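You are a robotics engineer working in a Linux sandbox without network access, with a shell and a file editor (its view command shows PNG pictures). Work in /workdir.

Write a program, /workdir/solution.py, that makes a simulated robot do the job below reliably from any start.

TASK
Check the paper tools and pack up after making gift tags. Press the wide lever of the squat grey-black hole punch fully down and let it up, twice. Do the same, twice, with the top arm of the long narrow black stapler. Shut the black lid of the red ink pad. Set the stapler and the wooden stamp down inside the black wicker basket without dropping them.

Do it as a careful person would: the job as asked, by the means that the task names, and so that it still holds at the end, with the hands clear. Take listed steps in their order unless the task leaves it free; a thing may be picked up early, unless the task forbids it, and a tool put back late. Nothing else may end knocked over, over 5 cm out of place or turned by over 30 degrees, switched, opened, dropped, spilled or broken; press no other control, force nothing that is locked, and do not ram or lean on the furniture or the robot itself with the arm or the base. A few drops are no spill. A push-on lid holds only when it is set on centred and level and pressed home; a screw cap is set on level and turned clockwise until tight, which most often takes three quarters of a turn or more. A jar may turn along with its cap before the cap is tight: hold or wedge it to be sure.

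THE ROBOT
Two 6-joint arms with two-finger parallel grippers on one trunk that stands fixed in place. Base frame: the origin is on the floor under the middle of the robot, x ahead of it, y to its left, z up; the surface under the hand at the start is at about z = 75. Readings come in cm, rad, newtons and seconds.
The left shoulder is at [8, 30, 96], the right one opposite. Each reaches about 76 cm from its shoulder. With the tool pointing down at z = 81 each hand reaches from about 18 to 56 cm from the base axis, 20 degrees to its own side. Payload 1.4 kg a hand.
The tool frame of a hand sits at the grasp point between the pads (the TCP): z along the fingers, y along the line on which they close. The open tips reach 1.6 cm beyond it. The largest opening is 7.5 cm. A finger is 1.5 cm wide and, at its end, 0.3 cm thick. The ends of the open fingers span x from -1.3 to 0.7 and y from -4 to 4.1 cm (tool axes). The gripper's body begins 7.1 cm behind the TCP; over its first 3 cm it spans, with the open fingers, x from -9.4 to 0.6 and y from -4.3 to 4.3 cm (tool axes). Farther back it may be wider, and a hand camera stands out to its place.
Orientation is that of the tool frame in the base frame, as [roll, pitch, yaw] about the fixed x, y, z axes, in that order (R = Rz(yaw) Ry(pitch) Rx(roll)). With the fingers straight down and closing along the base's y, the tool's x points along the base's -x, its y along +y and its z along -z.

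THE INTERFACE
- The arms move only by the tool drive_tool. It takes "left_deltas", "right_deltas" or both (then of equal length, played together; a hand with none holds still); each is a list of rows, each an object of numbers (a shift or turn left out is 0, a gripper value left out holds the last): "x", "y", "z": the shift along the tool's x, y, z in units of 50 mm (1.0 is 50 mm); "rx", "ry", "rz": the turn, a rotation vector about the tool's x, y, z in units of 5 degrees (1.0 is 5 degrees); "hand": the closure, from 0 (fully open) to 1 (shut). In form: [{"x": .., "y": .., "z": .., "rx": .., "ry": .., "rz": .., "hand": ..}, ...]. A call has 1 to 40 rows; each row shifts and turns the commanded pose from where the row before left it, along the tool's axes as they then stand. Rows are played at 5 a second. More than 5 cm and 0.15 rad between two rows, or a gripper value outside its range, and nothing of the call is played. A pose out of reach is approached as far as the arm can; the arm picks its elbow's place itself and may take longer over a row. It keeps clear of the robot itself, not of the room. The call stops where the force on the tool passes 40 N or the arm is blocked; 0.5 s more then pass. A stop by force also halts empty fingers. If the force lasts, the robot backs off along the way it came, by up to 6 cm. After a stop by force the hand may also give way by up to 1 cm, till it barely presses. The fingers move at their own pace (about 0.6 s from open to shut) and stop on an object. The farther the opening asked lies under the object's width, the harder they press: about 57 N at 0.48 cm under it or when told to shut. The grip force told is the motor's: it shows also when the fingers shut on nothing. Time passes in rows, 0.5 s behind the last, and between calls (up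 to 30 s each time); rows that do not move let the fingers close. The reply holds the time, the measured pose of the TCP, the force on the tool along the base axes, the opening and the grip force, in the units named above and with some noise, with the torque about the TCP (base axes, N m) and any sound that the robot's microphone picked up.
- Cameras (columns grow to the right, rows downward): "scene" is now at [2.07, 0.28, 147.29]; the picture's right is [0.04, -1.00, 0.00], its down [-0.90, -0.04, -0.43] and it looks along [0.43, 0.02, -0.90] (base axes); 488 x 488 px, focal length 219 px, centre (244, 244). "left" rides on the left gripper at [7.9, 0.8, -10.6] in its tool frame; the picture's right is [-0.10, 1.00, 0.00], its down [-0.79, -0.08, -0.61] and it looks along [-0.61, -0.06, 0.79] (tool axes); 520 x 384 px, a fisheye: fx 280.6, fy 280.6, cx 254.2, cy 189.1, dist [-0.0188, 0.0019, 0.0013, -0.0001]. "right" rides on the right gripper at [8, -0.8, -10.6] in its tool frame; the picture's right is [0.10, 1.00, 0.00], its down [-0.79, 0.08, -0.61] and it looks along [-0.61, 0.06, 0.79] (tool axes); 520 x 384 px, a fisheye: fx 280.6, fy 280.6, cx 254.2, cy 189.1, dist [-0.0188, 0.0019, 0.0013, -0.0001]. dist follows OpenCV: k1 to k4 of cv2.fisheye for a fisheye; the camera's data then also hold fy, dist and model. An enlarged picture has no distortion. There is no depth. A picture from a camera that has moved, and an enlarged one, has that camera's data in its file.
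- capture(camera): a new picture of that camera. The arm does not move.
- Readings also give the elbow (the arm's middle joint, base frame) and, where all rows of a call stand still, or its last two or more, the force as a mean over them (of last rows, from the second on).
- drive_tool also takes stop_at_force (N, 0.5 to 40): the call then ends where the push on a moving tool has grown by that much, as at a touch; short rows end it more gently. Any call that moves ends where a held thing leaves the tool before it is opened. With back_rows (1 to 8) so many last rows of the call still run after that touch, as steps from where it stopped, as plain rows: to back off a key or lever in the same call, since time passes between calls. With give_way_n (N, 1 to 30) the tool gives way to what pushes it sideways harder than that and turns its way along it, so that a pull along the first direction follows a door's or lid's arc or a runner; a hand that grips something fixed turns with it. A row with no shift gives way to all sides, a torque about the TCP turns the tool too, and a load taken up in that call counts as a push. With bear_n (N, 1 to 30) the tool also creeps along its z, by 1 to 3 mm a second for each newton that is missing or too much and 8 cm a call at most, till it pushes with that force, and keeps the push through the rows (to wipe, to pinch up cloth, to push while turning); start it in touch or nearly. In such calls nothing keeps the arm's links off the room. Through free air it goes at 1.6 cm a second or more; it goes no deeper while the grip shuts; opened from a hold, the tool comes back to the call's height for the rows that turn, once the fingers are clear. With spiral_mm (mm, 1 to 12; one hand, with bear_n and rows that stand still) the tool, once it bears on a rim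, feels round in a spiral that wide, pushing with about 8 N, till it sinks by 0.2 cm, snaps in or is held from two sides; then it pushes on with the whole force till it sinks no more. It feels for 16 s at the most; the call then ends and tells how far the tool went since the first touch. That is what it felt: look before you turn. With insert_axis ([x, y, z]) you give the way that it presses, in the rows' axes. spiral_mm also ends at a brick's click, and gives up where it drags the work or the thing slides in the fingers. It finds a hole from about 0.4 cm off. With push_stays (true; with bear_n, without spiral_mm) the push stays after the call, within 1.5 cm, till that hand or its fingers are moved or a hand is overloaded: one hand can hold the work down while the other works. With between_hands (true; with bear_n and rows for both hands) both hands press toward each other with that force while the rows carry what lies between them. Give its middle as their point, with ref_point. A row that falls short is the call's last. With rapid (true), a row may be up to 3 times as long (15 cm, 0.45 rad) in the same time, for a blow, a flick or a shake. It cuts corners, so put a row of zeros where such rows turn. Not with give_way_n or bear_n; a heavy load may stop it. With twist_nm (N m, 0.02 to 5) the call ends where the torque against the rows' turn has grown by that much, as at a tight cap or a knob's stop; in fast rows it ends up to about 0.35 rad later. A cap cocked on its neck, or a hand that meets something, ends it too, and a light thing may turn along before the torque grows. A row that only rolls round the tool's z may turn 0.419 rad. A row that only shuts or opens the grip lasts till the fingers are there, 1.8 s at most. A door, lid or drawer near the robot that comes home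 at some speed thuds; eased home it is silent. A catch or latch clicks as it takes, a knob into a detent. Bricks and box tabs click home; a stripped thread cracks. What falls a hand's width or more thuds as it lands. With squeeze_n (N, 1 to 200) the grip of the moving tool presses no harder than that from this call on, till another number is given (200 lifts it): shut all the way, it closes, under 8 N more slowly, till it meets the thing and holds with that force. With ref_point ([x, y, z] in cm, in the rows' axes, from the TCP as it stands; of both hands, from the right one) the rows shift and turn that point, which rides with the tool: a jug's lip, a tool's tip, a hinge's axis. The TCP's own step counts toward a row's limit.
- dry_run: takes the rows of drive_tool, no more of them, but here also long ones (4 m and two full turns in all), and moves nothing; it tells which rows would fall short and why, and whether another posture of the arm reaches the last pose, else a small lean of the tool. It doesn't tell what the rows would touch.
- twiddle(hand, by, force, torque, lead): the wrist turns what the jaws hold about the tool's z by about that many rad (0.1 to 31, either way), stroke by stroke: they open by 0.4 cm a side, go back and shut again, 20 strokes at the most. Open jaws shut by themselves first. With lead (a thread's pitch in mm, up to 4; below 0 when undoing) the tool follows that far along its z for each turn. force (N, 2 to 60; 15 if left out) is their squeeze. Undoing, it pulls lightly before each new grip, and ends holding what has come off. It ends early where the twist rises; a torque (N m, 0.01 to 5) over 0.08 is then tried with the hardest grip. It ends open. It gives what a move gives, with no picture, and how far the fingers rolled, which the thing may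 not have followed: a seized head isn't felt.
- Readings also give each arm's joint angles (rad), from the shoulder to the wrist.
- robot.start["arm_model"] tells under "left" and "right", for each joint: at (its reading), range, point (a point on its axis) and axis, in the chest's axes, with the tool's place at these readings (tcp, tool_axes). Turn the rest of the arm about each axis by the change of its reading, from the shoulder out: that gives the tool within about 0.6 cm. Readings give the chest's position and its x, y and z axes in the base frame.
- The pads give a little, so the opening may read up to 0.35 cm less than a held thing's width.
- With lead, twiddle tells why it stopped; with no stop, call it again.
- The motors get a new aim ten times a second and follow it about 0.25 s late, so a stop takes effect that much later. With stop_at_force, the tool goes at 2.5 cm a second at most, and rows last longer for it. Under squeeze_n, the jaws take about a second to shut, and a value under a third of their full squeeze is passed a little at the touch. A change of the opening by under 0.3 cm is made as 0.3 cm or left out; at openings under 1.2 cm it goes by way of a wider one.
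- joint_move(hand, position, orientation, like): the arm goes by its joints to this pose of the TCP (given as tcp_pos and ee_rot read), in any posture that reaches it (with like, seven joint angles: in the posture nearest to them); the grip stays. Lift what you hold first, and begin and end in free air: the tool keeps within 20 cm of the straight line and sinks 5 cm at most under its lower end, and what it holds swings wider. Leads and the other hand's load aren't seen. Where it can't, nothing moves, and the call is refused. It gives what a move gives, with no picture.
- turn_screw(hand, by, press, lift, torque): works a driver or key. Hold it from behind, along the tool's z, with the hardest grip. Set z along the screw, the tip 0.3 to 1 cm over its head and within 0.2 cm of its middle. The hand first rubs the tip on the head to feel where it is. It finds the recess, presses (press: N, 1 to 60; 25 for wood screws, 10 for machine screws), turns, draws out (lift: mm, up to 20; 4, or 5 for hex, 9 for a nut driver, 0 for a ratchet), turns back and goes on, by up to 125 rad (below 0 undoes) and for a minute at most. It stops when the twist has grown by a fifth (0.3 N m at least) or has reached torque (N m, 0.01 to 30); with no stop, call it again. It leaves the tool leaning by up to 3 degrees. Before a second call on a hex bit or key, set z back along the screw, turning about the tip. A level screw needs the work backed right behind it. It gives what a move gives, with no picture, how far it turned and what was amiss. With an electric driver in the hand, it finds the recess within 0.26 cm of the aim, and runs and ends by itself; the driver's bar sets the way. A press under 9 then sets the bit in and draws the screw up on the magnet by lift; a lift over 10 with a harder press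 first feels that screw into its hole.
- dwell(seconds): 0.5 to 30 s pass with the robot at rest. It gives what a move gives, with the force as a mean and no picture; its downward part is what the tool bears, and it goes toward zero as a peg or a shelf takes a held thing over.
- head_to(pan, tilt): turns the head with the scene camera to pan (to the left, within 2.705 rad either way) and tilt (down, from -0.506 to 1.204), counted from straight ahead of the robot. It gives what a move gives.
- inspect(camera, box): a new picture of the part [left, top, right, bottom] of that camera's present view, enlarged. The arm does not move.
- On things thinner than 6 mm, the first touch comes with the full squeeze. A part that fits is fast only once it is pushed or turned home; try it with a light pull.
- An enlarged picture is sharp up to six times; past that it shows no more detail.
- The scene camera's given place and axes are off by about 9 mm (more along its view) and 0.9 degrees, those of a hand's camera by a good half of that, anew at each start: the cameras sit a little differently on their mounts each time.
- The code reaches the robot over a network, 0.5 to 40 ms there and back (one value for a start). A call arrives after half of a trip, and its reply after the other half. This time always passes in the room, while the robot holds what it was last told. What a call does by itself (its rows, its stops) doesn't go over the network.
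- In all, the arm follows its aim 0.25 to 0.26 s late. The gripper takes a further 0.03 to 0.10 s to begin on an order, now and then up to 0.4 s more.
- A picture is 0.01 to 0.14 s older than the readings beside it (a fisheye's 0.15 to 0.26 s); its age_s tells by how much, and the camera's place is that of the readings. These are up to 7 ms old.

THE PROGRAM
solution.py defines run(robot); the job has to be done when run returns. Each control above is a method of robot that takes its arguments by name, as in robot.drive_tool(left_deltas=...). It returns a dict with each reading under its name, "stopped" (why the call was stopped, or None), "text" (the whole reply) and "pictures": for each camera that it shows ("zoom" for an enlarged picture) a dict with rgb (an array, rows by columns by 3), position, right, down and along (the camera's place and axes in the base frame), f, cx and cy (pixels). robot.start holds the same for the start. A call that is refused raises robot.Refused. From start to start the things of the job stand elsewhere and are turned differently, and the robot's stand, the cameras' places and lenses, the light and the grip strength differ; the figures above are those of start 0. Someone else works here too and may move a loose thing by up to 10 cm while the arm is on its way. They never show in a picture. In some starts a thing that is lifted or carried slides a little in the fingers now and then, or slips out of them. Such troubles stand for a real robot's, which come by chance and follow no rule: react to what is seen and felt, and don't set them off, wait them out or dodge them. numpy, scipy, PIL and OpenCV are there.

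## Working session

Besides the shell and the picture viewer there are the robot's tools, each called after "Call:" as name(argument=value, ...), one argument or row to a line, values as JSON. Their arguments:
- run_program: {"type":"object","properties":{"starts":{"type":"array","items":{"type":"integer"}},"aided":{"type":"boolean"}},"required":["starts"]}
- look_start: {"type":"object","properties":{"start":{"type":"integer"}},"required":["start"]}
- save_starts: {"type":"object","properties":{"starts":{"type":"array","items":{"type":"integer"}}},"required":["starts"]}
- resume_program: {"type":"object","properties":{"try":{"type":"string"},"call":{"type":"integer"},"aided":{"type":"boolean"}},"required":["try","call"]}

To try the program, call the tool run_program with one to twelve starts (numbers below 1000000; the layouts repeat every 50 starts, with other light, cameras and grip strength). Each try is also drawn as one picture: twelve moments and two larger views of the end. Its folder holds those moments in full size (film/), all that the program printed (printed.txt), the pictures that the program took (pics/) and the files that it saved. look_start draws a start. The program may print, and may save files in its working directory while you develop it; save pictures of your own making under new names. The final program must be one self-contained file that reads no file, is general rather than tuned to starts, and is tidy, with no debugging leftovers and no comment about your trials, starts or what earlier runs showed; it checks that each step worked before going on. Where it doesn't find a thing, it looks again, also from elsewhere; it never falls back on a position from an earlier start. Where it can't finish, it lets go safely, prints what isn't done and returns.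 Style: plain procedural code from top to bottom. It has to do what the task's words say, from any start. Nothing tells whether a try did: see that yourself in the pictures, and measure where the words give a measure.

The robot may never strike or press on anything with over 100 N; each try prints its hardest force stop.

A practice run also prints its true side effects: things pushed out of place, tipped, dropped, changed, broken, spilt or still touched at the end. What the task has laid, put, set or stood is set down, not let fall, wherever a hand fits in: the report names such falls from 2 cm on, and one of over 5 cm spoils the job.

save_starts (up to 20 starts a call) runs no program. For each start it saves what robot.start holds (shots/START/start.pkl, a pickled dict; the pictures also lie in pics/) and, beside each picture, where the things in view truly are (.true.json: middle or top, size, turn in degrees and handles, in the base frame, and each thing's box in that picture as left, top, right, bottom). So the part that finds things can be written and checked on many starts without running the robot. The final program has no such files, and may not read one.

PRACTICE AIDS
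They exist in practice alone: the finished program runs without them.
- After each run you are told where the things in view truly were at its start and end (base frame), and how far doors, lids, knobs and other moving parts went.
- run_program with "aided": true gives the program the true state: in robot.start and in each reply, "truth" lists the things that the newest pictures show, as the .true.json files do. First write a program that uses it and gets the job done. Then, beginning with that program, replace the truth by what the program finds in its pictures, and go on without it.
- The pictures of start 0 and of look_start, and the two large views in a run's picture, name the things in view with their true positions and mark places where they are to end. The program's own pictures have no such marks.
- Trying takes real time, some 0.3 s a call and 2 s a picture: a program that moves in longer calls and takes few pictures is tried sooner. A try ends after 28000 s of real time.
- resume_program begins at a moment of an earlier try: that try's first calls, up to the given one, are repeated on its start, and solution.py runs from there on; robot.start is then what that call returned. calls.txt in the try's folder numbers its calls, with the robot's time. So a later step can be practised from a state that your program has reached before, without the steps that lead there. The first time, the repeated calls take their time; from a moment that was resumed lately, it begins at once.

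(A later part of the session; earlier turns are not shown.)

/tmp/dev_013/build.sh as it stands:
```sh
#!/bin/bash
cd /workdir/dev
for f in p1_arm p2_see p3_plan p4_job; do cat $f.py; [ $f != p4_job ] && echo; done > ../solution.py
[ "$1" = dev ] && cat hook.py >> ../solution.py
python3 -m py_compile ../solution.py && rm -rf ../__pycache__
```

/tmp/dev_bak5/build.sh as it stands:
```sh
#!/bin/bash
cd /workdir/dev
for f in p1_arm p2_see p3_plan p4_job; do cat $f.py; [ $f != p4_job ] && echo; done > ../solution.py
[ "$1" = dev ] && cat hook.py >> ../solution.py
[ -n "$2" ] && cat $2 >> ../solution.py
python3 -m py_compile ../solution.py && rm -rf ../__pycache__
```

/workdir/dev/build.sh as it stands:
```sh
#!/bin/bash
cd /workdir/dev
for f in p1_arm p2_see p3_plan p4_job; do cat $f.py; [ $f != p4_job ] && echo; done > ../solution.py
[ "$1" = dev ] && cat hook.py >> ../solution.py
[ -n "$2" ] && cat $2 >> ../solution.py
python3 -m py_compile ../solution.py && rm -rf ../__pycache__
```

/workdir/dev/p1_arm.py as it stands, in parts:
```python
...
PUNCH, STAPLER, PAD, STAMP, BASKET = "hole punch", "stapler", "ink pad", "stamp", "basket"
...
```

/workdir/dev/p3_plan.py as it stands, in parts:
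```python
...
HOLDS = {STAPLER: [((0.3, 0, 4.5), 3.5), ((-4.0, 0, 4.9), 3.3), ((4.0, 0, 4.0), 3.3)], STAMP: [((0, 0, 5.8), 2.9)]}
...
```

Call:
run_program(
  starts=[70,120,80,82,83,84,85,86,88,103],
  aided=true,
)

```text
start 70: the program ran to its end; ended at 434 s after 204 calls; force stops 0; side effects: none; picture: runs/032_start70/film.png
truly, at the start (base frame, cm): hole punch lever middle [43.0, -10.0, 80.8], turned to -0.0 degrees (shut 0.0, open 16.0); stapler arm middle [48.6, 5.6, 79.1], turned to -0.0 degrees (shut 0.0, open 9.0); ink pad lid middle [61.9, -14.0, 79.4], turned to 100.0 degrees (shut 0.0, open 180.0); stapler middle [48.6, 5.5, 76.6], turned 102.0 degrees; boo basket middle [48.8, 34.5, 84.6], turned -88.0 degrees; boo stamp middle [65.7, -0.5, 78.6], turned 90.0 degrees; hole punch middle [42.0, -10.0, 76.9], turned 90.0 degrees; ink pad middle [57.0, -14.0, 75.7], turned -90.0 degrees; pouch of peanut butter cups middle [70.5, -32.5, 84.7], turned -112.0 degrees; tumbler lid middle [68.5, -51.5, 92.0], turned -80.0 degrees; halloween tumbler middle [68.5, -51.5, 83.6], turned -80.0 degrees; straw middle [60.8, -60.0, 75.4], turned -87.0 degrees; wooden gift tag middle [45.0, 70.0, 75.2], turned -90.0 degrees
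truly, at the end (base frame, cm): hole punch lever middle [43.0, -10.0, 80.8], turned to -0.0 degrees (shut 0.0, open 16.0); stapler arm middle [47.3, 36.4, 79.7], turned to -0.0 degrees (shut 0.0, open 9.0); ink pad lid middle [56.7, -14.2, 76.7], turned to -0.0 degrees (shut 0.0, open 180.0); stapler middle [47.3, 36.3, 77.2], turned 72.0 degrees; boo basket middle [49.5, 34.7, 84.6], turned -88.0 degrees; boo stamp middle [57.5, 34.2, 79.2], turned 91.0 degrees; wooden gift tag middle [45.0, 70.0, 75.2], turned -90.0 degrees; tumbler lid middle [68.5, -51.5, 92.0], turned -80.0 degrees; straw middle [60.8, -60.0, 75.4], turned -87.0 degrees; halloween tumbler middle [68.5, -51.5, 83.6], turned -80.0 degrees
truly, parts that move: hole punch lever turns from 0 (shut) to 16 (open) degrees: -0 at the start, -0 to 16 on the way, -0 at the end; stapler arm turns from 0 (shut) to 9 (open) degrees: -0 at the start, -0 to 9 on the way, -0 at the end; ink pad lid turns from 0 (shut) to 180 (open) degrees: 100 at the start, -0 to 100 on the way, -0 at the end; bath bomb box flap turns from 0 (shut) to 150 (open) degrees: 0 at the start, 0 to 0 on the way, 0 at the end
All done.

start 120: the program ran to its end; ended at 421 s after 205 calls; force stops 0; side effects: none; picture: runs/032_start120/film.png
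truly, at the start (base frame, cm): hole punch lever middle [43.0, -10.0, 80.8], turned to -0.0 degrees (shut 0.0, open 16.0); stapler arm middle [48.6, 5.6, 79.1], turned to -0.0 degrees (shut 0.0, open 9.0); ink pad lid middle [61.9, -14.0, 79.4], turned to 100.0 degrees (shut 0.0, open 180.0); stapler middle [48.6, 5.5, 76.6], turned 102.0 degrees; boo basket middle [48.8, 34.5, 84.6], turned -88.0 degrees; boo stamp middle [65.7, -0.5, 78.6], turned 90.0 degrees; hole punch middle [42.0, -10.0, 76.9], turned 90.0 degrees; ink pad middle [57.0, -14.0, 75.7], turned -90.0 degrees; pouch of peanut butter cups middle [70.5, -32.5, 84.7], turned -112.0 degrees; tumbler lid middle [68.5, -51.5, 92.0], turned -80.0 degrees; halloween tumbler middle [68.5, -51.5, 83.6], turned -80.0 degrees; straw middle [60.8, -60.0, 75.4], turned -87.0 degrees; wooden gift tag middle [45.0, 70.0, 75.2], turned -90.0 degrees
truly, at the end (base frame, cm): hole punch lever middle [43.0, -10.0, 80.8], turned to -0.0 degrees (shut 0.0, open 16.0); stapler arm middle [48.6, 35.9, 79.7], turned to -0.0 degrees (shut 0.0, open 9.0); ink pad lid middle [56.7, -14.1, 76.7], turned to -0.0 degrees (shut 0.0, open 180.0); stapler middle [48.6, 36.1, 77.2], turned -110.0 degrees; boo basket middle [48.8, 34.5, 84.6], turned -88.0 degrees; boo stamp middle [56.8, 28.0, 79.2], turned 90.0 degrees; wooden gift tag middle [45.0, 70.0, 75.2], turned -90.0 degrees; tumbler lid middle [68.5, -51.5, 92.0], turned -80.0 degrees; straw middle [60.8, -60.0, 75.4], turned -87.0 degrees; halloween tumbler middle [68.5, -51.5, 83.6], turned -80.0 degrees
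truly, parts that move: hole punch lever turns from 0 (shut) to 16 (open) degrees: -0 at the start, -0 to 16 on the way, -0 at the end; stapler arm turns from 0 (shut) to 9 (open) degrees: -0 at the start, -0 to 9 on the way, -0 at the end; ink pad lid turns from 0 (shut) to 180 (open) degrees: 100 at the start, -0 to 100 on the way, -0 at the end; bath bomb box flap turns from 0 (shut) to 150 (open) degrees: 0 at the start, 0 to 0 on the way, 0 at the end
All done.

start 80: the program ran to its end; ended at 356 s after 182 calls; force stops 0; side effects: none; picture: runs/032_start80/film.png
truly, at the start (base frame, cm): hole punch lever middle [48.0, -15.0, 80.8], turned to -0.0 degrees (shut 0.0, open 16.0); stapler arm middle [43.8, 1.5, 79.1], turned to -0.0 degrees (shut 0.0, open 9.0); ink pad lid middle [66.9, -19.0, 79.4], turned to 100.0 degrees (shut 0.0, open 180.0); stapler middle [43.7, 1.5, 76.6], turned 16.0 degrees; boo basket middle [53.7, 29.7, 84.6], turned -69.0 degrees; boo stamp middle [68.1, -0.4, 78.6], turned -113.0 degrees; hole punch middle [47.0, -15.0, 76.9], turned 90.0 degrees; ink pad middle [62.0, -19.0, 75.7], turned -90.0 degrees; pouch of peanut butter cups middle [75.5, -37.5, 84.7], turned -112.0 degrees; wooden gift tag middle [50.0, 65.0, 75.2], turned -90.0 degrees; halloween tumbler middle [73.5, -56.5, 83.6], turned -80.0 degrees; tumbler lid middle [73.5, -56.5, 92.0], turned -80.0 degrees
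truly, at the end (base frame, cm): hole punch lever middle [48.0, -15.0, 80.8], turned to -0.0 degrees (shut 0.0, open 16.0); stapler arm middle [54.9, 27.2, 79.7], turned to -0.0 degrees (shut 0.0, open 9.0); ink pad lid middle [61.8, -19.0, 76.7], turned to -0.0 degrees (shut 0.0, open 180.0); stapler middle [54.9, 27.3, 77.2], turned -58.0 degrees; boo basket middle [54.1, 29.4, 84.6], turned -69.0 degrees; boo stamp middle [46.9, 40.8, 79.2], turned -11.0 degrees; wooden gift tag middle [50.0, 65.0, 75.2], turned -90.0 degrees
truly, parts that move: hole punch lever turns from 0 (shut) to 16 (open) degrees: -0 at the start, -0 to 16 on the way, -0 at the end; stapler arm turns from 0 (shut) to 9 (open) degrees: -0 at the start, -0 to 9 on the way, -0 at the end; ink pad lid turns from 0 (shut) to 180 (open) degrees: 100 at the start, -0 to 100 on the way, -0 at the end; bath bomb box flap turns from 0 (shut) to 150 (open) degrees: 0 at the start, 0 to 0 on the way, 0 at the end
All done.

start 82: the program ran to its end; ended at 389 s after 194 calls; force stops 0; side effects: none; picture: runs/032_start82/film.png
truly, at the start (base frame, cm): hole punch lever middle [38.0, -20.0, 80.8], turned to -0.0 degrees (shut 0.0, open 16.0); stapler arm middle [38.0, -2.6, 79.1], turned to -0.0 degrees (shut 0.0, open 9.0); ink pad lid middle [56.9, -24.0, 79.4], turned to 100.0 degrees (shut 0.0, open 180.0); stapler middle [38.1, -2.5, 76.6], turned -151.0 degrees; boo basket middle [44.8, 28.2, 84.6], turned 90.0 degrees; boo stamp middle [59.3, -6.7, 78.6], turned 155.0 degrees; hole punch middle [37.0, -20.0, 76.9], turned 90.0 degrees; ink pad middle [52.0, -24.0, 75.7], turned -90.0 degrees; pouch of peanut butter cups middle [65.5, -42.5, 84.7],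 turned -112.0 degrees; wooden gift tag middle [40.0, 60.0, 75.2], turned -90.0 degrees; wooden gift tag middle [60.0, 60.0, 75.2], turned -90.0 degrees; tumbler lid middle [63.5, -61.5, 92.0], turned -80.0 degrees; halloween tumbler middle [63.5, -61.5, 83.6], turned -80.0 degrees; bath bomb box flap middle [77.3, -17.2, 80.3], turned to 0.0 degrees (shut 0.0, open 150.0); black bath bomb box middle [74.8, -4.8, 80.4], turned -79.0 degrees
truly, at the end (base frame, cm): hole punch lever middle [38.0, -20.0, 80.8], turned to -0.0 degrees (shut 0.0, open 16.0); stapler arm middle [44.5, 23.6, 79.7], turned to -0.0 degrees (shut 0.0, open 9.0); ink pad lid middle [51.9, -24.0, 76.7], turned to -0.0 degrees (shut 0.0, open 180.0); stapler middle [44.6, 23.5, 77.2], turned 120.0 degrees; boo basket middle [44.8, 28.2, 84.6], turned 90.0 degrees; boo stamp middle [47.3, 33.5, 79.2], turned 154.0 degrees; wooden gift tag middle [40.0, 60.0, 75.2], turned -90.0 degrees; tumbler lid middle [63.5, -61.5, 92.0], turned -80.0 degrees; hole punch middle [37.0, -20.0, 76.9], turned 90.0 degrees; halloween tumbler middle [63.5, -61.5, 83.6], turned -80.0 degrees; wooden gift tag middle [60.0, 60.0, 75.2], turned -90.0 degrees; pouch of peanut butter cups middle [65.5, -42.5, 84.7], turned -112.0 degrees; straw middle [55.8, -70.0, 75.4], turned -87.0 degrees; ink pad middle [51.9, -24.0, 75.7], turned -90.0 degrees
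truly, parts that move: hole punch lever turns from 0 (shut) to 16 (open) degrees: -0 at the start, -0 to 16 on the way, -0 at the end; stapler arm turns from 0 (shut) to 9 (open) degrees: -0 at the start, -0 to 9 on the way, -0 at the end; ink pad lid turns from 0 (shut) to 180 (open) degrees: 100 at the start, -0 to 100 on the way, -0 at the end; bath bomb box flap turns from 0 (shut) to 150 (open) degrees: 0 at the start, 0 to 0 on the way, 0 at the end
All done.

start 83: the program ran to its end; ended at 330 s after 168 calls; force stops 0; side effects: none; picture: runs/032_start83/film.png
truly, at the start (base frame, cm): hole punch lever middle [43.0, -20.0, 80.8], turned to -0.0 degrees (shut 0.0, open 16.0); stapler arm middle [41.4, -0.7, 79.1], turned to -0.0 degrees (shut 0.0, open 9.0); ink pad lid middle [61.9, -24.0, 79.4], turned to 100.0 degrees (shut 0.0, open 180.0); stapler middle [41.5, -0.8, 76.6], turned 146.0 degrees; boo basket middle [48.4, 26.4, 84.6], turned -86.0 degrees; boo stamp middle [63.5, -1.7, 78.6], turned 161.0 degrees; hole punch middle [42.0, -20.0, 76.9], turned 90.0 degrees; ink pad middle [57.0, -24.0, 75.7], turned -90.0 degrees; wooden gift tag middle [45.0, 60.0, 75.2], turned -90.0 degrees; pouch of peanut butter cups middle [70.5, -42.5, 84.7], turned -112.0 degrees; wooden gift tag middle [65.0, 60.0, 75.2], turned -90.0 degrees; tumbler lid middle [68.5, -61.5, 92.0], turned -80.0 degrees; halloween tumbler middle [68.5, -61.5, 83.6], turned -80.0 degrees
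truly, at the end (base frame, cm): hole punch lever middle [43.0, -20.0, 80.8], turned to -0.0 degrees (shut 0.0, open 16.0); stapler arm middle [46.4, 22.5, 79.7], turned to -0.0 degrees (shut 0.0, open 9.0); ink pad lid middle [56.9, -24.0, 76.7], turned to -0.0 degrees (shut 0.0, open 180.0); stapler middle [46.4, 22.4, 77.2], turned 86.0 degrees; boo basket middle [48.4, 26.4, 84.6], turned -86.0 degrees; boo stamp middle [51.5, 36.7, 79.2], turned -110.0 degrees; wooden gift tag middle [45.0, 60.0, 75.2], turned -90.0 degrees; hole punch middle [42.0, -20.0, 76.9], turned 90.0 degrees; tumbler lid middle [68.5, -61.5, 92.0], turned -80.0 degrees
truly, parts that move: hole punch lever turns from 0 (shut) to 16 (open) degrees: -0 at the start, -0 to 16 on the way, -0 at the end; stapler arm turns from 0 (shut) to 9 (open) degrees: -0 at the start, -0 to 9 on the way, -0 at the end; ink pad lid turns from 0 (shut) to 180 (open) degrees: 100 at the start, -0 to 100 on the way, -0 at the end; bath bomb box flap turns from 0 (shut) to 150 (open) degrees: 0 at the start, 0 to 0 on the way, 0 at the end
All done.

start 84: the program ran to its end; ended at 331 s after 169 calls; force stops 0; side effects: none; picture: runs/032_start84/film.png
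truly, at the start (base frame, cm): hole punch lever middle [48.0, -10.0, 80.8], turned to -0.0 degrees (shut 0.0, open 16.0); stapler arm middle [51.2, 4.1, 79.1], turned to -0.0 degrees (shut 0.0, open 9.0); ink pad lid middle [66.9, -14.0, 79.4], turned to 100.0 degrees (shut 0.0, open 180.0); stapler middle [51.3, 4.1, 76.6], turned 168.0 degrees; boo basket middle [56.3, 39.1, 84.6], turned -1.0 degrees; boo stamp middle [67.4, 17.4, 78.6], turned 110.0 degrees; hole punch middle [47.0, -10.0, 76.9], turned 90.0 degrees; ink pad middle [62.0, -14.0, 75.7], turned -90.0 degrees; pouch of peanut butter cups middle [75.5, -32.5, 84.7], turned -112.0 degrees; tumbler lid middle [73.5, -51.5, 92.0], turned -80.0 degrees; halloween tumbler middle [73.5, -51.5, 83.6], turned -80.0 degrees; straw middle [65.8, -60.0, 75.4], turned -87.0 degrees
truly, at the end (base frame, cm): hole punch lever middle [48.0, -10.0, 80.8], turned to -0.0 degrees (shut 0.0, open 16.0); stapler arm middle [60.6, 38.2, 79.7], turned to -0.0 degrees (shut 0.0, open 9.0); ink pad lid middle [61.7, -14.1, 76.7], turned to -0.0 degrees (shut 0.0, open 180.0); stapler middle [60.8, 38.1, 77.2], turned 168.0 degrees; boo basket middle [56.5, 39.1, 84.6], turned -1.0 degrees; boo stamp middle [62.6, 44.0, 79.2], turned 155.0 degrees; wooden gift tag middle [50.0, 70.0, 75.2], turned -90.0 degrees
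truly, parts that move: hole punch lever turns from 0 (shut) to 16 (open) degrees: -0 at the start, -0 to 16 on the way, -0 at the end; stapler arm turns from 0 (shut) to 9 (open) degrees: -0 at the start, -0 to 9 on the way, -0 at the end; ink pad lid turns from 0 (shut) to 180 (open) degrees: 100 at the start, -0 to 100 on the way, -0 at the end; bath bomb box flap turns from 0 (shut) to 150 (open) degrees: 0 at the start, 0 to 0 on the way, 0 at the end
All done.

start 85: the program ran to its end; ended at 464 s after 198 calls; force stops 0; side effects: none; picture: runs/032_start85/film.png
truly, at the start (base frame, cm): hole punch lever middle [48.0, -15.0, 80.8], turned to -0.0 degrees (shut 0.0, open 16.0); stapler arm middle [42.6, 0.7, 79.1], turned to -0.0 degrees (shut 0.0, open 9.0); ink pad lid middle [66.9, -19.0, 79.4], turned to 100.0 degrees (shut 0.0, open 180.0); stapler middle [42.7, 0.8, 76.6], turned -112.0 degrees; boo basket middle [60.0, 25.0, 84.6], turned 0.0 degrees; boo stamp middle [66.6, 6.4, 78.6], turned 61.0 degrees; hole punch middle [47.0, -15.0, 76.9], turned 90.0 degrees; ink pad middle [62.0, -19.0, 75.7], turned -90.0 degrees; pouch of peanut butter cups middle [75.5, -37.5, 84.7], turned -112.0 degrees; wooden gift tag middle [50.0, 65.0, 75.2], turned -90.0 degrees; halloween tumbler middle [73.5, -56.5, 83.6], turned -80.0 degrees; tumbler lid middle [73.5, -56.5, 92.0], turned -80.0 degrees
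truly, at the end (base frame, cm): hole punch lever middle [48.0, -15.0, 80.8], turned to -0.0 degrees (shut 0.0, open 16.0); stapler arm middle [58.6, 25.0, 79.7], turned to -0.0 degrees (shut 0.0, open 9.0); ink pad lid middle [61.9, -19.0, 76.7], turned to -0.0 degrees (shut 0.0, open 180.0); stapler middle [58.7, 24.9, 77.2], turned 143.0 degrees; boo basket middle [60.2, 24.9, 84.6], turned 0.0 degrees; boo stamp middle [50.3, 18.9, 79.2], turned -179.0 degrees; wooden gift tag middle [50.0, 65.0, 75.2], turned -90.0 degrees
truly, parts that move: hole punch lever turns from 0 (shut) to 16 (open) degrees: -0 at the start, -0 to 16 on the way, -0 at the end; stapler arm turns from 0 (shut) to 9 (open) degrees: -0 at the start, -0 to 9 on the way, -0 at the end; ink pad lid turns from 0 (shut) to 180 (open) degrees: 100 at the start, -0 to 100 on the way, -0 at the end; bath bomb box flap turns from 0 (shut) to 150 (open) degrees: 0 at the start, 0 to 0 on the way, 0 at the end
All done.

start 86: the program ran to its end; ended at 396 s after 194 calls; force stops 0; side effects: none; picture: runs/032_start86/film.png
truly, at the start (base frame, cm): hole punch lever middle [38.0, -10.0, 80.8], turned to -0.0 degrees (shut 0.0, open 16.0); stapler arm middle [39.4, 9.4, 79.1], turned to -0.0 degrees (shut 0.0, open 9.0); ink pad lid middle [56.9, -14.0, 79.4], turned to 100.0 degrees (shut 0.0, open 180.0); stapler middle [39.5, 9.5, 76.6], turned -147.0 degrees; boo basket middle [47.7, 40.0, 84.6], turned -5.0 degrees; boo stamp middle [55.6, -4.5, 78.6], turned 28.0 degrees; hole punch middle [37.0, -10.0, 76.9], turned 90.0 degrees; ink pad middle [52.0, -14.0, 75.7], turned -90.0 degrees; pouch of peanut butter cups middle [65.5, -32.5, 84.7], turned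 -112.0 degrees; tumbler lid middle [63.5, -51.5, 92.0], turned -80.0 degrees; halloween tumbler middle [63.5, -51.5, 83.6], turned -80.0 degrees; straw middle [55.8, -60.0, 75.4], turned -87.0 degrees; wooden gift tag middle [40.0, 70.0, 75.2], turned -90.0 degrees; pouch of crispy chocolates middle [80.0, -41.5, 84.5], turned -102.0 degrees; black bath bomb box middle [74.8, 5.2, 80.4], turned -79.0 degrees
truly, at the end (base frame, cm): hole punch lever middle [38.0, -10.0, 80.8], turned to -0.0 degrees (shut 0.0, open 16.0); stapler arm middle [52.1, 38.6, 79.7], turned to -0.0 degrees (shut 0.0, open 9.0); ink pad lid middle [51.8, -14.0, 76.7], turned to -0.0 degrees (shut 0.0, open 180.0); stapler middle [52.2, 38.6, 77.2], turned -177.0 degrees; boo basket middle [47.7, 40.0, 84.6], turned -5.0 degrees; boo stamp middle [39.7, 37.5, 79.2], turned 179.0 degrees; wooden gift tag middle [40.0, 70.0, 75.2], turned -90.0 degrees; tumbler lid middle [63.5, -51.5, 92.0], turned -80.0 degrees; halloween tumbler middle [63.5, -51.5, 83.6], turned -80.0 degrees; straw middle [55.8, -60.0, 75.4], turned -87.0 degrees; pouch of peanut butter cups middle [65.5, -32.5, 84.7], turned -112.0 degrees
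truly, parts that move: hole punch lever turns from 0 (shut) to 16 (open) degrees: -0 at the start, -0 to 16 on the way, -0 at the end; stapler arm turns from 0 (shut) to 9 (open) degrees: -0 at the start, -0 to 9 on the way, -0 at the end; ink pad lid turns from 0 (shut) to 180 (open) degrees: 100 at the start, -0 to 100 on the way, -0 at the end; bath bomb box flap turns from 0 (shut) to 150 (open) degrees: 0 at the start, 0 to 0 on the way, 0 at the end
All done.

start 88: the program ran to its end; ended at 351 s after 179 calls; force stops 0; side effects: none; picture: runs/032_start88/film.png
truly, at the start (base frame, cm): hole punch lever middle [43.0, -15.0, 80.8], turned to -0.0 degrees (shut 0.0, open 16.0); stapler arm middle [47.3, 1.5, 79.1], turned to -0.0 degrees (shut 0.0, open 9.0); ink pad lid middle [61.9, -19.0, 79.4], turned to 100.0 degrees (shut 0.0, open 180.0); stapler middle [47.4, 1.6, 76.6], turned -111.0 degrees; boo basket middle [50.8, 32.1, 84.6], turned 91.0 degrees; boo stamp middle [61.9, -4.5, 78.6], turned 174.0 degrees; hole punch middle [42.0, -15.0, 76.9], turned 90.0 degrees; ink pad middle [57.0, -19.0, 75.7], turned -90.0 degrees; pouch of peanut butter cups middle [70.5, -37.5, 84.7], turned -112.0 degrees; wooden gift tag middle [45.0, 65.0, 75.2], turned -90.0 degrees; tumbler lid middle [68.5, -56.5, 92.0], turned -80.0 degrees; halloween tumbler middle [68.5, -56.5, 83.6], turned -80.0 degrees; straw middle [60.8, -65.0, 75.4], turned -87.0 degrees
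truly, at the end (base frame, cm): hole punch lever middle [43.0, -15.0, 80.8], turned to -0.0 degrees (shut 0.0, open 16.0); stapler arm middle [50.4, 27.9, 79.7], turned to -0.0 degrees (shut 0.0, open 9.0); ink pad lid middle [56.7, -19.1, 76.7], turned to -0.0 degrees (shut 0.0, open 180.0); stapler middle [50.5, 27.8, 77.2], turned 115.0 degrees; boo basket middle [50.8, 32.1, 84.6], turned 91.0 degrees; boo stamp middle [54.9, 36.9, 79.2], turned -158.0 degrees; wooden gift tag middle [45.0, 65.0, 75.2], turned -90.0 degrees; tumbler lid middle [68.5, -56.5, 92.0], turned -80.0 degrees; hole punch middle [42.0, -15.0, 76.9], turned 90.0 degrees; halloween tumbler middle [68.5, -56.5, 83.6], turned -80.0 degrees; straw middle [60.8, -65.0, 75.4], turned -87.0 degrees
truly, parts that move: hole punch lever turns from 0 (shut) to 16 (open) degrees: -0 at the start, -0 to 16 on the way, -0 at the end; stapler arm turns from 0 (shut) to 9 (open) degrees: -0 at the start, -0 to 9 on the way, -0 at the end; ink pad lid turns from 0 (shut) to 180 (open) degrees: 100 at the start, -0 to 100 on the way, -0 at the end; bath bomb box flap turns from 0 (shut) to 150 (open) degrees: 0 at the start, 0 to 0 on the way, 0 at the end
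All done.

start 103: the program ran to its end; ended at 396 s after 201 calls; force stops 0; side effects: none; picture: runs/032_start103/film.png
truly, at the start (base frame, cm): hole punch lever middle [48.0, -30.0, 80.8], turned to -0.0 degrees (shut 0.0, open 16.0); stapler arm middle [49.5, -17.7, 79.1], turned to -0.0 degrees (shut 0.0, open 9.0); ink pad lid middle [66.9, -34.0, 79.4], turned to 100.0 degrees (shut 0.0, open 180.0); stapler middle [49.4, -17.6, 76.6], turned -29.0 degrees; boo basket middle [54.3, 23.0, 84.6], turned 166.0 degrees; boo stamp middle [65.1, -20.0, 78.6], turned -59.0 degrees; hole punch middle [47.0, -30.0, 76.9], turned 90.0 degrees; ink pad middle [62.0, -34.0, 75.7], turned -90.0 degrees; wooden gift tag middle [50.0, 50.0, 75.2], turned -90.0 degrees; wooden gift tag middle [70.0, 50.0, 75.2], turned -90.0 degrees; pouch of peanut butter cups middle [75.5, -52.5, 84.7], turned -112.0 degrees
truly, at the end (base frame, cm): hole punch lever middle [48.0, -30.0, 80.8], turned to -0.0 degrees (shut 0.0, open 16.0); stapler arm middle [58.4, 18.5, 79.7], turned to -0.0 degrees (shut 0.0, open 9.0); ink pad lid middle [61.8, -33.9, 76.7], turned to -0.0 degrees (shut 0.0, open 180.0); stapler middle [58.3, 18.5, 77.2], turned -14.0 degrees; boo basket middle [54.6, 23.0, 84.6], turned 166.0 degrees; boo stamp middle [53.1, 25.5, 79.2], turned 60.0 degrees; wooden gift tag middle [50.0, 50.0, 75.2], turned -90.0 degrees; hole punch middle [47.0, -30.0, 76.9], turned 90.0 degrees; ink pad middle [61.8, -33.9, 75.7], turned -90.0 degrees
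truly, parts that move: hole punch lever turns from 0 (shut) to 16 (open) degrees: -0 at the start, -0 to 16 on the way, -0 at the end; stapler arm turns from 0 (shut) to 9 (open) degrees: -0 at the start, -0 to 9 on the way, -0 at the end; ink pad lid turns from 0 (shut) to 180 (open) degrees: 100 at the start, -0 to 100 on the way, -0 at the end; bath bomb box flap turns from 0 (shut) to 150 (open) degrees: 0 at the start, 0 to 0 on the way, 0 at the end
All done.
```

```bash
cd /workdir; cat > dev/dig.sh <<'E'
#!/bin/bash
# per-run digest: press count + anything unusual
for d in /workdir/runs/$1_start*; do echo "== ${d##*/0} presses $(grep -c 'press True' $d/log.txt)/$(grep -c ' press ' $d/log.txt) maxlever $(grep ' press ' $d/log.txt | sed -E 's/.*N\/([-0-9.]+)\] up.*/\1/' | tr '\n' ' ') minsight $(grep ' sight ' $d/log.txt | awk '{print $(NF-2)}' | sort -n | head -1) mingap $(grep 'lower' $d/log.txt | sed -E 's/.*\] \[//; s/,.*//; s/.*\///' | tr '\n' ' ')"
grep -E 'STOP|MOVED [^b]|MOVED boo stamp|ROUTE|REACH|(press|pick [0-9]+ [a-z]+|down [0-9]+|check [0-9]+|lid [0-9]+|lower) False|plan.*None|inbasket.*None|sight.*False|above|LYING' $d/log.txt | cut -c1-120; done
E
chmod +x dev/dig.sh; dev/dig.sh 032
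```

```text
== 32_start103 presses 4/4 maxlever 16.0 16.0 9.0 9.0  minsight 0.74 mingap 2.5 3.4 4.4 
== 32_start120 presses 4/4 maxlever 16.0 16.0 9.0 9.0  minsight 0.75 mingap 3.0 1.4 3.0 
== 32_start70 presses 4/4 maxlever 16.0 16.0 9.0 9.0  minsight 0.78 mingap 3.9 1.9 2.9 
== 32_start80 presses 4/4 maxlever 16.0 16.0 2.4 9.0  minsight 0.83 mingap 4.5 3.9 
17   insp apler[36.6,-39.9]49LYING 0.37 
17   insp apler[38.5,4]87LYING 0.41 
17   insp apler[35,-39]-148LYING 0.49 
17   insp apler[30.5,-37.1]-143LYING 0.37 
17   insp apler[38.5,4.1]-93LYING 0.38 
17   insp apler[36.4,-39.9]-118LYING 0.37 
113   STOP 73 stopped in row 4 (right hand): the arm was blocked (hand on something outside); the commanded pose is now 
314   MOVED boo stamp [68.1,-0.4,78.6] -113.0 -> [68.2,0.2,78.7] -115.0 tilt 1 call 163
== 32_start82 presses 4/4 maxlever 16.0 16.0 9.0 9.0  minsight 0.88 mingap 2.3 3.6 4.5 
== 32_start83 presses 4/4 maxlever 16.0 16.0 9.0 9.0  minsight 0.94 mingap 2.2 5.0 
== 32_start84 presses 4/4 maxlever 16.0 16.0 0.6 0.4  minsight 0.88 mingap 4.3 4.1 
118   STOP 67 stopped in row 6 (left hand): the arm was blocked (hand on something outside); the commanded pose is now t
138   STOP 79 stopped in row 6 (left hand): the arm was blocked (hand on something outside); the commanded pose is now t
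== 32_start85 presses 4/4 maxlever 16.0 16.0 9.0 9.0  minsight 0.8 mingap 4.3 2.4 4.2 
== 32_start86 presses 4/4 maxlever 16.0 16.0 9.0 9.0  minsight 0.86 mingap 5.0 3.4 4.8 
== 32_start88 presses 4/4 maxlever 16.0 16.0 9.0 9.0  minsight 0.81 mingap 2.4 4.7 
318   MOVED boo stamp [61.9,-4.5,78.6] 174.0 -> [62.3,-5.1,79.1] 153.0 tilt 20 call 162
```

```bash
cd /workdir; for s in 80 84; do grep -E ' press |SND|STOP' runs/032_start$s/log.txt | cut -c1-150; done; tail -22 runs/032_start88/log.txt | cut -c1-190; ls runs/032_start88/*chk* | tail -2; grep -h -E 'pick .* stamp' runs/0{24,25,28,31,32}_start*/log.txt | awk '{print $NF}' | sort -n | tr '\n' ' '
```

```text
49   SND 40 thud
59 press True 5.84 [6.00/11N/8.7,5.31/17N/14.3,5.03/22N/16.0,4.85/25N/16.0] up -0.0 -0.0
69   SND 52 thud
78 press True 5.84 [6.02/12N/8.9,5.23/17N/15.1,5.03/22N/16.0,4.87/24N/16.0] up -0.0 -0.0
113   STOP 73 stopped in row 4 (right hand): the arm was blocked (hand on something outside); the commanded pose is now the measured one
117 press True 4.9 [5.06/12N/4.7,4.53/18N/7.0,4.13/21N/9.0,4.00/24N/9.0,3.63/28N/9.0,3.43/30N/9.0,5.57/9N/2.4] up -0.0 -0.0
127   SND 83 thud
136 press True 4.9 [5.29/12N/3.5,4.65/17N/6.4,4.21/19N/8.7,4.08/23N/9.0] up -0.0 -0.0
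178   SND 103 click
47   SND 32 thud
57 press True 5.9 [6.12/14N/6.9,5.52/18N/11.7,5.04/20N/15.4,4.77/25N/16.0] up -0.0 -0.0
68   SND 44 thud
78 press True 5.9 [6.10/11N/7.4,5.43/18N/12.7,4.99/22N/16.0,4.77/24N/16.0] up -0.0 -0.0
116   SND 66 thud
118   STOP 67 stopped in row 6 (left hand): the arm was blocked (hand on something outside); the commanded pose is now the measured one
123 press True 5.57 [5.72/12N/3.2,4.95/18N/6.5,4.27/22N/8.5,6.46/7N/0.6] up -0.0 -0.0
136   SND 78 thud
138   STOP 79 stopped in row 6 (left hand): the arm was blocked (hand on something outside); the commanded pose is now the measured one
143 press True 5.57 [5.61/13N/3.9,4.73/20N/7.5,4.16/21N/9.0,6.51/5N/0.4] up -0.0 -0.0
185   SND 98 click
267    lower True [-0.2,-0.1,0.4] [0.1/6.2/-2N/2.4,0.1/5.3/-1N/1.6,0.0/4.5/-0N/0.8,0.6/4.3/3N/0.6,1.3/4.1/5N/0.6,0.4/4.2/3N/0.6]
267 down 140 True True F [-1,0,3] w 3.46 apler[-0.1,0.5]2 [75.6,78.9] 1 0.1
276    lag l r 30 z 25 tilt 11 - [-0.3,0,0] 0
276 locate 144 asket[-0.5,0]1
276 inbasket 145 apler[-0.5,0.1]1
276 locate 146 asket[-0.5,0]1 k pad[0.3,0.1]-179 punch[0,0.1]0 stamp[0.4,0.2]1
303    lag l r 62 z 10 tilt 38 - [-0.4,-0.2,-0.9] 0
304 sight 151 left stamp[-0.1,0]3 exp [0.4,0.2]1 True z 0.3 0.93 mount 0.52
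304 plan 151 stamp (left,(7.4),38,True)
310    lag l r 63 z 10 tilt 38 - [-0.4,0.2,-1] 0
314 check 158 True stamp[-0.1,0]3 [0.1,0.2,0.1]
318   MOVED boo stamp [61.9,-4.5,78.6] 174.0 -> [62.3,-5.1,79.1] 153.0 tilt 20 call 162
322 pick 163 stamp True w 2.64 [61.5,-4.5,80.5] 20
332    lag l r 48 z 23 tilt 36 L [0.1,0.2,0.7] 1
332 locate 166 asket[-0.5,0]1
335    lag l r 48 z 10 tilt 38 L [-0,-0,-0.5] 0
344    lower True [0.8,0.2,0.5] [0.5/10.6/1N/4.7,0.4/8.3/2N/2.4,0.4/7.5/2N/1.6,0.5/6.7/3N/0.9,0.9/6.4/3N/0.5,1.6/6.3/5N/0.5,0.5/6.4/-0N/0.5]
344 down 174 True True F [2,0,-0] w 2.64 stamp[-1.1,0.5]25 [75.5,83.4] 21 -0.0
351    lag l r 29 z 25 tilt 11 - [-0.2,-0,0.1] 0
351 locate 178 asket[-0.5,0]1
351 inbasket 179 stamp[-0.2,0.1]-0
351 end calls 179 wall 407
runs/032_start88/v124_chk.jpg
runs/032_start88/v158_chk.jpg
0 0 0 1 1 1 1 1 1 1 1 1 1 1 1 2 2 2 2 2 2 2 2 2 2 2 2 2 2 2 2 2 2 2 2 2 3 3 3 3 3 3 3 3 3 4 4 4 4 4 5 5 8 20 
```

```bash
cd /workdir; cat > dev/inj_hold.py <<'E'
_run2=run
def run(robot):
    t=[t for t in robot.start['truth'] if t['name']=='stapler']
    k=1 if t and t[0]['centre'][0]<45 else 2
    HOLDS[STAPLER]=[HOLDS[STAPLER][k]]; print('hold',k)
    _run2(robot)
E
dev/build.sh dev inj_hold.py
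```

```text
(no output)
```

Call:
run_program(
  starts=[133,135,139,138],
  aided=true,
)

```text
start 133: the program ran to its end; ended at 316 s after 165 calls; force stops 0; side effects: none; picture: runs/033_start133/film.png
truly, at the start (base frame, cm): hole punch lever middle [43.0, -20.0, 80.8], turned to -0.0 degrees (shut 0.0, open 16.0); stapler arm middle [41.4, -0.7, 79.1], turned to -0.0 degrees (shut 0.0, open 9.0); ink pad lid middle [61.9, -24.0, 79.4], turned to 100.0 degrees (shut 0.0, open 180.0); stapler middle [41.5, -0.8, 76.6], turned 146.0 degrees; boo basket middle [48.4, 26.4, 84.6], turned -86.0 degrees; boo stamp middle [63.5, -1.7, 78.6], turned 161.0 degrees; hole punch middle [42.0, -20.0, 76.9], turned 90.0 degrees; ink pad middle [57.0, -24.0, 75.7], turned -90.0 degrees; wooden gift tag middle [45.0, 60.0, 75.2], turned -90.0 degrees; pouch of peanut butter cups middle [70.5, -42.5, 84.7], turned -112.0 degrees; wooden gift tag middle [65.0, 60.0, 75.2], turned -90.0 degrees; tumbler lid middle [68.5, -61.5, 92.0], turned -80.0 degrees; halloween tumbler middle [68.5, -61.5, 83.6], turned -80.0 degrees
truly, at the end (base frame, cm): hole punch lever middle [43.0, -20.0, 80.8], turned to -0.0 degrees (shut 0.0, open 16.0); stapler arm middle [47.3, 22.9, 79.7], turned to -0.0 degrees (shut 0.0, open 9.0); ink pad lid middle [56.9, -24.0, 76.7], turned to -0.0 degrees (shut 0.0, open 180.0); stapler middle [47.4, 23.1, 77.2], turned -110.0 degrees; boo basket middle [48.4, 26.4, 84.6], turned -86.0 degrees; boo stamp middle [50.3, 37.2, 79.2], turned -111.0 degrees; wooden gift tag middle [45.0, 60.0, 75.2], turned -90.0 degrees; hole punch middle [42.0, -20.0, 76.9], turned 90.0 degrees; tumbler lid middle [68.5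, -61.5, 92.0], turned -80.0 degrees
truly, parts that move: hole punch lever turns from 0 (shut) to 16 (open) degrees: -0 at the start, -0 to 16 on the way, -0 at the end; stapler arm turns from 0 (shut) to 9 (open) degrees: -0 at the start, -0 to 9 on the way, -0 at the end; ink pad lid turns from 0 (shut) to 180 (open) degrees: 100 at the start, -0 to 100 on the way, -0 at the end; bath bomb box flap turns from 0 (shut) to 150 (open) degrees: 0 at the start, 0 to 0 on the way, 0 at the end
hold 1
All done.

start 135: the program ran to its end; ended at 419 s after 203 calls; force stops 0; side effects: none; picture: runs/033_start135/film.png
truly, at the start (base frame, cm): hole punch lever middle [48.0, -15.0, 80.8], turned to -0.0 degrees (shut 0.0, open 16.0); stapler arm middle [42.6, 0.7, 79.1], turned to -0.0 degrees (shut 0.0, open 9.0); ink pad lid middle [66.9, -19.0, 79.4], turned to 100.0 degrees (shut 0.0, open 180.0); stapler middle [42.7, 0.8, 76.6], turned -112.0 degrees; boo basket middle [60.0, 25.0, 84.6], turned 0.0 degrees; boo stamp middle [66.6, 6.4, 78.6], turned 61.0 degrees; hole punch middle [47.0, -15.0, 76.9], turned 90.0 degrees; ink pad middle [62.0, -19.0, 75.7], turned -90.0 degrees; pouch of peanut butter cups middle [75.5, -37.5, 84.7], turned -112.0 degrees; wooden gift tag middle [50.0, 65.0, 75.2], turned -90.0 degrees; tumbler lid middle [73.5, -56.5, 92.0], turned -80.0 degrees; halloween tumbler middle [73.5, -56.5, 83.6], turned -80.0 degrees
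truly, at the end (base frame, cm): hole punch lever middle [48.0, -15.0, 80.8], turned to -0.0 degrees (shut 0.0, open 16.0); stapler arm middle [54.4, 24.8, 79.7], turned to -0.0 degrees (shut 0.0, open 9.0); ink pad lid middle [61.9, -19.0, 76.7], turned to -0.0 degrees (shut 0.0, open 180.0); stapler middle [54.4, 24.6, 77.2], turned 84.0 degrees; boo basket middle [60.0, 25.0, 84.6], turned 0.0 degrees; boo stamp middle [62.7, 24.6, 79.2], turned 61.0 degrees; wooden gift tag middle [50.0, 65.0, 75.2], turned -90.0 degrees
truly, parts that move: hole punch lever turns from 0 (shut) to 16 (open) degrees: -0 at the start, -0 to 16 on the way, -0 at the end; stapler arm turns from 0 (shut) to 9 (open) degrees: -0 at the start, -0 to 9 on the way, -0 at the end; ink pad lid turns from 0 (shut) to 180 (open) degrees: 100 at the start, -0 to 100 on the way, -0 at the end; bath bomb box flap turns from 0 (shut) to 150 (open) degrees: 0 at the start, 0 to 0 on the way, 0 at the end
hold 1
All done.

start 139: the program ran to its end; ended at 452 s after 201 calls; force stops 1, the hardest at 40 N; side effects: none; picture: runs/033_start139/film.png
truly, at the start (base frame, cm): hole punch lever middle [48.0, -15.0, 80.8], turned to -0.0 degrees (shut 0.0, open 16.0); stapler arm middle [49.0, -4.2, 79.1], turned to -0.0 degrees (shut 0.0, open 9.0); ink pad lid middle [66.9, -19.0, 79.4], turned to 100.0 degrees (shut 0.0, open 180.0); stapler middle [49.1, -4.2, 76.6], turned 173.0 degrees; boo basket middle [50.4, 27.7, 84.6], turned -80.0 degrees; boo stamp middle [66.9, -6.8, 78.6], turned 104.0 degrees; hole punch middle [47.0, -15.0, 76.9], turned 90.0 degrees; ink pad middle [62.0, -19.0, 75.7], turned -90.0 degrees; pouch of peanut butter cups middle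 [75.5, -37.5, 84.7], turned -112.0 degrees; wooden gift tag middle [50.0, 65.0, 75.2], turned -90.0 degrees; halloween tumbler middle [73.5, -56.5, 83.6], turned -80.0 degrees; tumbler lid middle [73.5, -56.5, 92.0], turned -80.0 degrees
truly, at the end (base frame, cm): hole punch lever middle [48.0, -15.0, 80.8], turned to -0.0 degrees (shut 0.0, open 16.0); stapler arm middle [49.5, 29.8, 79.7], turned to -0.0 degrees (shut 0.0, open 9.0); ink pad lid middle [61.9, -19.0, 76.7], turned to -0.0 degrees (shut 0.0, open 180.0); stapler middle [49.5, 29.9, 77.2], turned -97.0 degrees; boo basket middle [50.4, 27.7, 84.6], turned -80.0 degrees; boo stamp middle [53.6, 18.3, 79.2], turned 44.0 degrees; wooden gift tag middle [50.0, 65.0, 75.2], turned -90.0 degrees
truly, parts that move: hole punch lever turns from 0 (shut) to 16 (open) degrees: -0 at the start, -0 to 16 on the way, -0 at the end; stapler arm turns from 0 (shut) to 9 (open) degrees: -0 at the start, -0 to 9 on the way, -0 at the end; ink pad lid turns from 0 (shut) to 180 (open) degrees: 100 at the start, -0 to 100 on the way, -0 at the end; bath bomb box flap turns from 0 (shut) to 150 (open) degrees: 0 at the start, 0 to 0 on the way, 0 at the end
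hold 2
All done.

start 138: the program ran to its end; ended at 347 s after 177 calls; force stops 0; side effects: none; picture: runs/033_start138/film.png
truly, at the start (base frame, cm): hole punch lever middle [43.0, -15.0, 80.8], turned to -0.0 degrees (shut 0.0, open 16.0); stapler arm middle [47.3, 1.5, 79.1], turned to -0.0 degrees (shut 0.0, open 9.0); ink pad lid middle [61.9, -19.0, 79.4], turned to 100.0 degrees (shut 0.0, open 180.0); stapler middle [47.4, 1.6, 76.6], turned -111.0 degrees; boo basket middle [50.8, 32.1, 84.6], turned 91.0 degrees; boo stamp middle [61.9, -4.5, 78.6], turned 174.0 degrees; hole punch middle [42.0, -15.0, 76.9], turned 90.0 degrees; ink pad middle [57.0, -19.0, 75.7], turned -90.0 degrees; pouch of peanut butter cups middle [70.5, -37.5, 84.7], turned -112.0 degrees; wooden gift tag middle [45.0, 65.0, 75.2], turned -90.0 degrees; tumbler lid middle [68.5, -56.5, 92.0], turned -80.0 degrees; halloween tumbler middle [68.5, -56.5, 83.6], turned -80.0 degrees; straw middle [60.8, -65.0, 75.4], turned -87.0 degrees; wooden gift tag middle [65.0, 65.0, 75.2], turned -90.0 degrees
truly, at the end (base frame, cm): hole punch lever middle [43.0, -15.0, 80.8], turned to -0.0 degrees (shut 0.0, open 16.0); stapler arm middle [50.1, 27.9, 79.7], turned to -0.0 degrees (shut 0.0, open 9.0); ink pad lid middle [56.7, -19.0, 76.7], turned to -0.0 degrees (shut 0.0, open 180.0); stapler middle [50.1, 27.8, 77.2], turned 68.0 degrees; boo basket middle [50.8, 32.1, 84.6], turned 91.0 degrees; boo stamp middle [53.1, 39.7, 79.2], turned -130.0 degrees; wooden gift tag middle [45.0, 65.0, 75.2], turned -90.0 degrees; tumbler lid middle [68.5, -56.5, 92.0], turned -80.0 degrees; hole punch middle [42.0, -15.0, 76.9], turned 90.0 degrees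; halloween tumbler middle [68.5, -56.5, 83.6], turned -80.0 degrees; straw middle [60.8, -65.0, 75.4], turned -87.0 degrees
truly, parts that move: hole punch lever turns from 0 (shut) to 16 (open) degrees: -0 at the start, -0 to 16 on the way, -0 at the end; stapler arm turns from 0 (shut) to 9 (open) degrees: -0 at the start, -0 to 9 on the way, -0 at the end; ink pad lid turns from 0 (shut) to 180 (open) degrees: 100 at the start, -0 to 100 on the way, -0 at the end; bath bomb box flap turns from 0 (shut) to 150 (open) degrees: 0 at the start, 0 to 0 on the way, 0 at the end
hold 2
All done.
```

```bash
cd /workdir; dev/dig.sh 033; grep -h -E 'pick|down ' runs/033_start*/log.txt | grep apler | cut -c1-120; grep -B6 -A5 STOP runs/033_start139/log.txt | cut -c1-260
```

```text
== 33_start133 presses 4/4 maxlever 16.0 16.0 9.0 9.0  minsight 0.9 mingap 2.2 5.0 
== 33_start135 presses 4/4 maxlever 16.0 16.0 9.0 9.0  minsight 0.85 mingap 4.4 3.9 5.2 
== 33_start138 presses 4/4 maxlever 16.0 16.0 9.0 9.0  minsight 0.79 mingap 2.5 4.5 
313   MOVED boo stamp [61.9,-4.5,78.6] 174.0 -> [62.1,-4.9,78.8] 158.0 tilt 12 call 160
339   MOVED boo stamp [53.7,39.8,79.2] -127.0 -> [53.1,39.7,79.2] -130.0 tilt 0 call 174
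== 33_start139 presses 4/4 maxlever 16.0 4.0 9.0 0.8  minsight 0.79 mingap 3.3 3.9 3.4 
70   STOP 47 stopped in row 4 (right hand): the arm was blocked (hand on something outside); the commanded pose is now t
131   STOP 75 stopped in row 5 (right hand): the arm was blocked (hand on something outside); the commanded pose is now 
179   STOP 94 stopped in row 3 (right hand): the force on the tool passed its limit at 40 N (the readings are from after
214 pick 118 stapler True w 3.39 [40.8,-0.3,78.4] 2
234 down 128 True True F [-1,0,2] w 3.39 apler[0.3,-0.3]5 [75.6,79.1] 2 -0.0
236 pick 125 stapler True w 3.32 [42.2,1.3,78.3] 2
264 down 138 True True F [-4,0,0] w 3.32 apler[-0.2,0.3]2 [75.5,79.5] 4 -0.0
238 pick 130 stapler True w 3.32 [46.3,2.3,78.1] 3
263 down 140 True True F [-0,1,2] w 3.32 apler[0.2,0.3]3 [75.6,79.3] 3 -0.0
235 pick 119 stapler True w 3.42 [48,-3.3,77.5] 4
260 down 132 True True F [-1,0,4] w 3.42 apler[-0.1,-0.2]0 [75.6,79.1] 2 -0.0
31 plan 22 hole punch (right,(0.1),8,)
36    lag r r 47 z 12 tilt 8 - [-0.1,-0.2,-0.8] 1
39 check 28 True punch[0.2,0.5]-1 [-0.2,-0.1,0.2]
45   SND 32 thud
55 press True 5.79 [5.88/12N/9.5,5.16/15N/14.9,4.92/21N/16.0,4.72/25N/16.0] up -0.0 -0.0
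58 check 40 True punch[0.2,0.5]-1 [-0.2,-0.1,0.2]
70   STOP 47 stopped in row 4 (right hand): the arm was blocked (hand on something outside); the commanded pose is now the measured one
74 press True 5.79 [5.89/11N/9.6,5.13/15N/15.2,4.93/21N/16.0,4.69/24N/16.0,4.53/28N/16.0,6.69/7N/4.0] up -0.0 -0.0
81    lag r r 29 z 25 tilt 11 - [-0.1,0,0.2] 0
81 locate 51 asket[0,0.4]0 k pad[0.3,0.8]-1 punch[0.3,0.6]0 apler[0.2,0.6]0 stamp[0.4,0.8]-1
91    lag r r 46 z 13 tilt 21 - [-0.4,0.1,-0.7] 1
92 sight 55 right apler[-0,0.8]-0 exp [0.2,0.6]0 True z 0.8 0.96 mount 0.51
--
97    lag r r 53 z 9 tilt 19 - [-0,0,0.3] 0
99 check 60 True apler[-0,0.8]-0 [0,-0.3,0.1]
107   SND 64 thud
118 press True 5.09 [5.36/13N/4.1,4.75/18N/6.6,4.19/22N/8.7,3.94/25N/9.0] up -0.0 -0.0
119 check 69 True apler[-0,0.8]-0 [-0.1,-0.2,0.1]
129   SND 74 thud
131   STOP 75 stopped in row 5 (right hand): the arm was blocked (hand on something outside); the commanded pose is now the measured one
136 press True 5.09 [5.45/13N/3.3,4.77/18N/6.4,4.13/21N/8.5,3.90/25N/9.0,6.05/6N/0.8] up -0.0 -0.0
144    lag r r 30 z 25 tilt 11 - [-0.2,0.2,0.2] 0
144 locate 79 asket[-0.1,0.5]0 k pad[0.1,1]-1 punch[0.2,0.7]0 apler[0.1,0.7]1 stamp[0.3,0.9]-2
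144   insp k pad[0.1,0.7]0 0.97 100
156    lag r r 55 z 8 tilt 50 - [-0.2,-0.1,-1] 0
157 sight 84 right k pad[-0.3,0.3]-2 exp [0.1,0.7]0 True z 1.2 0.86 mount 0.51
157 plan 84 ink pad (right,(7.4),45,)
164    lag r r 62 z 13 tilt 46 - [-0.2,-0,-1.5] 1
167 check 90 True k pad[-0.3,0.3]-2 [0.2,0.1,-0.2]
179   STOP 94 stopped in row 3 (right hand): the force on the tool passed its limit at 40 N (the readings are from after the stop); the commanded pose is now the measured one
179   SND 94 click
182 lid 95 True -0.0 None
189    lag r r 30 z 25 tilt 11 - [-0.3,-0,0.1] 0
189 locate 97 asket[-0.1,0.4]0 k pad[-0.1,0.8]0 punch[0.2,0.7]0 apler[0.1,0.7]1 stamp[0.3,0.9]-0
189   insp k pad[0.1,0.5]-180 0.91 
```

```bash
cd /workdir; dev/build.sh dev
```

```text
(no output)
```

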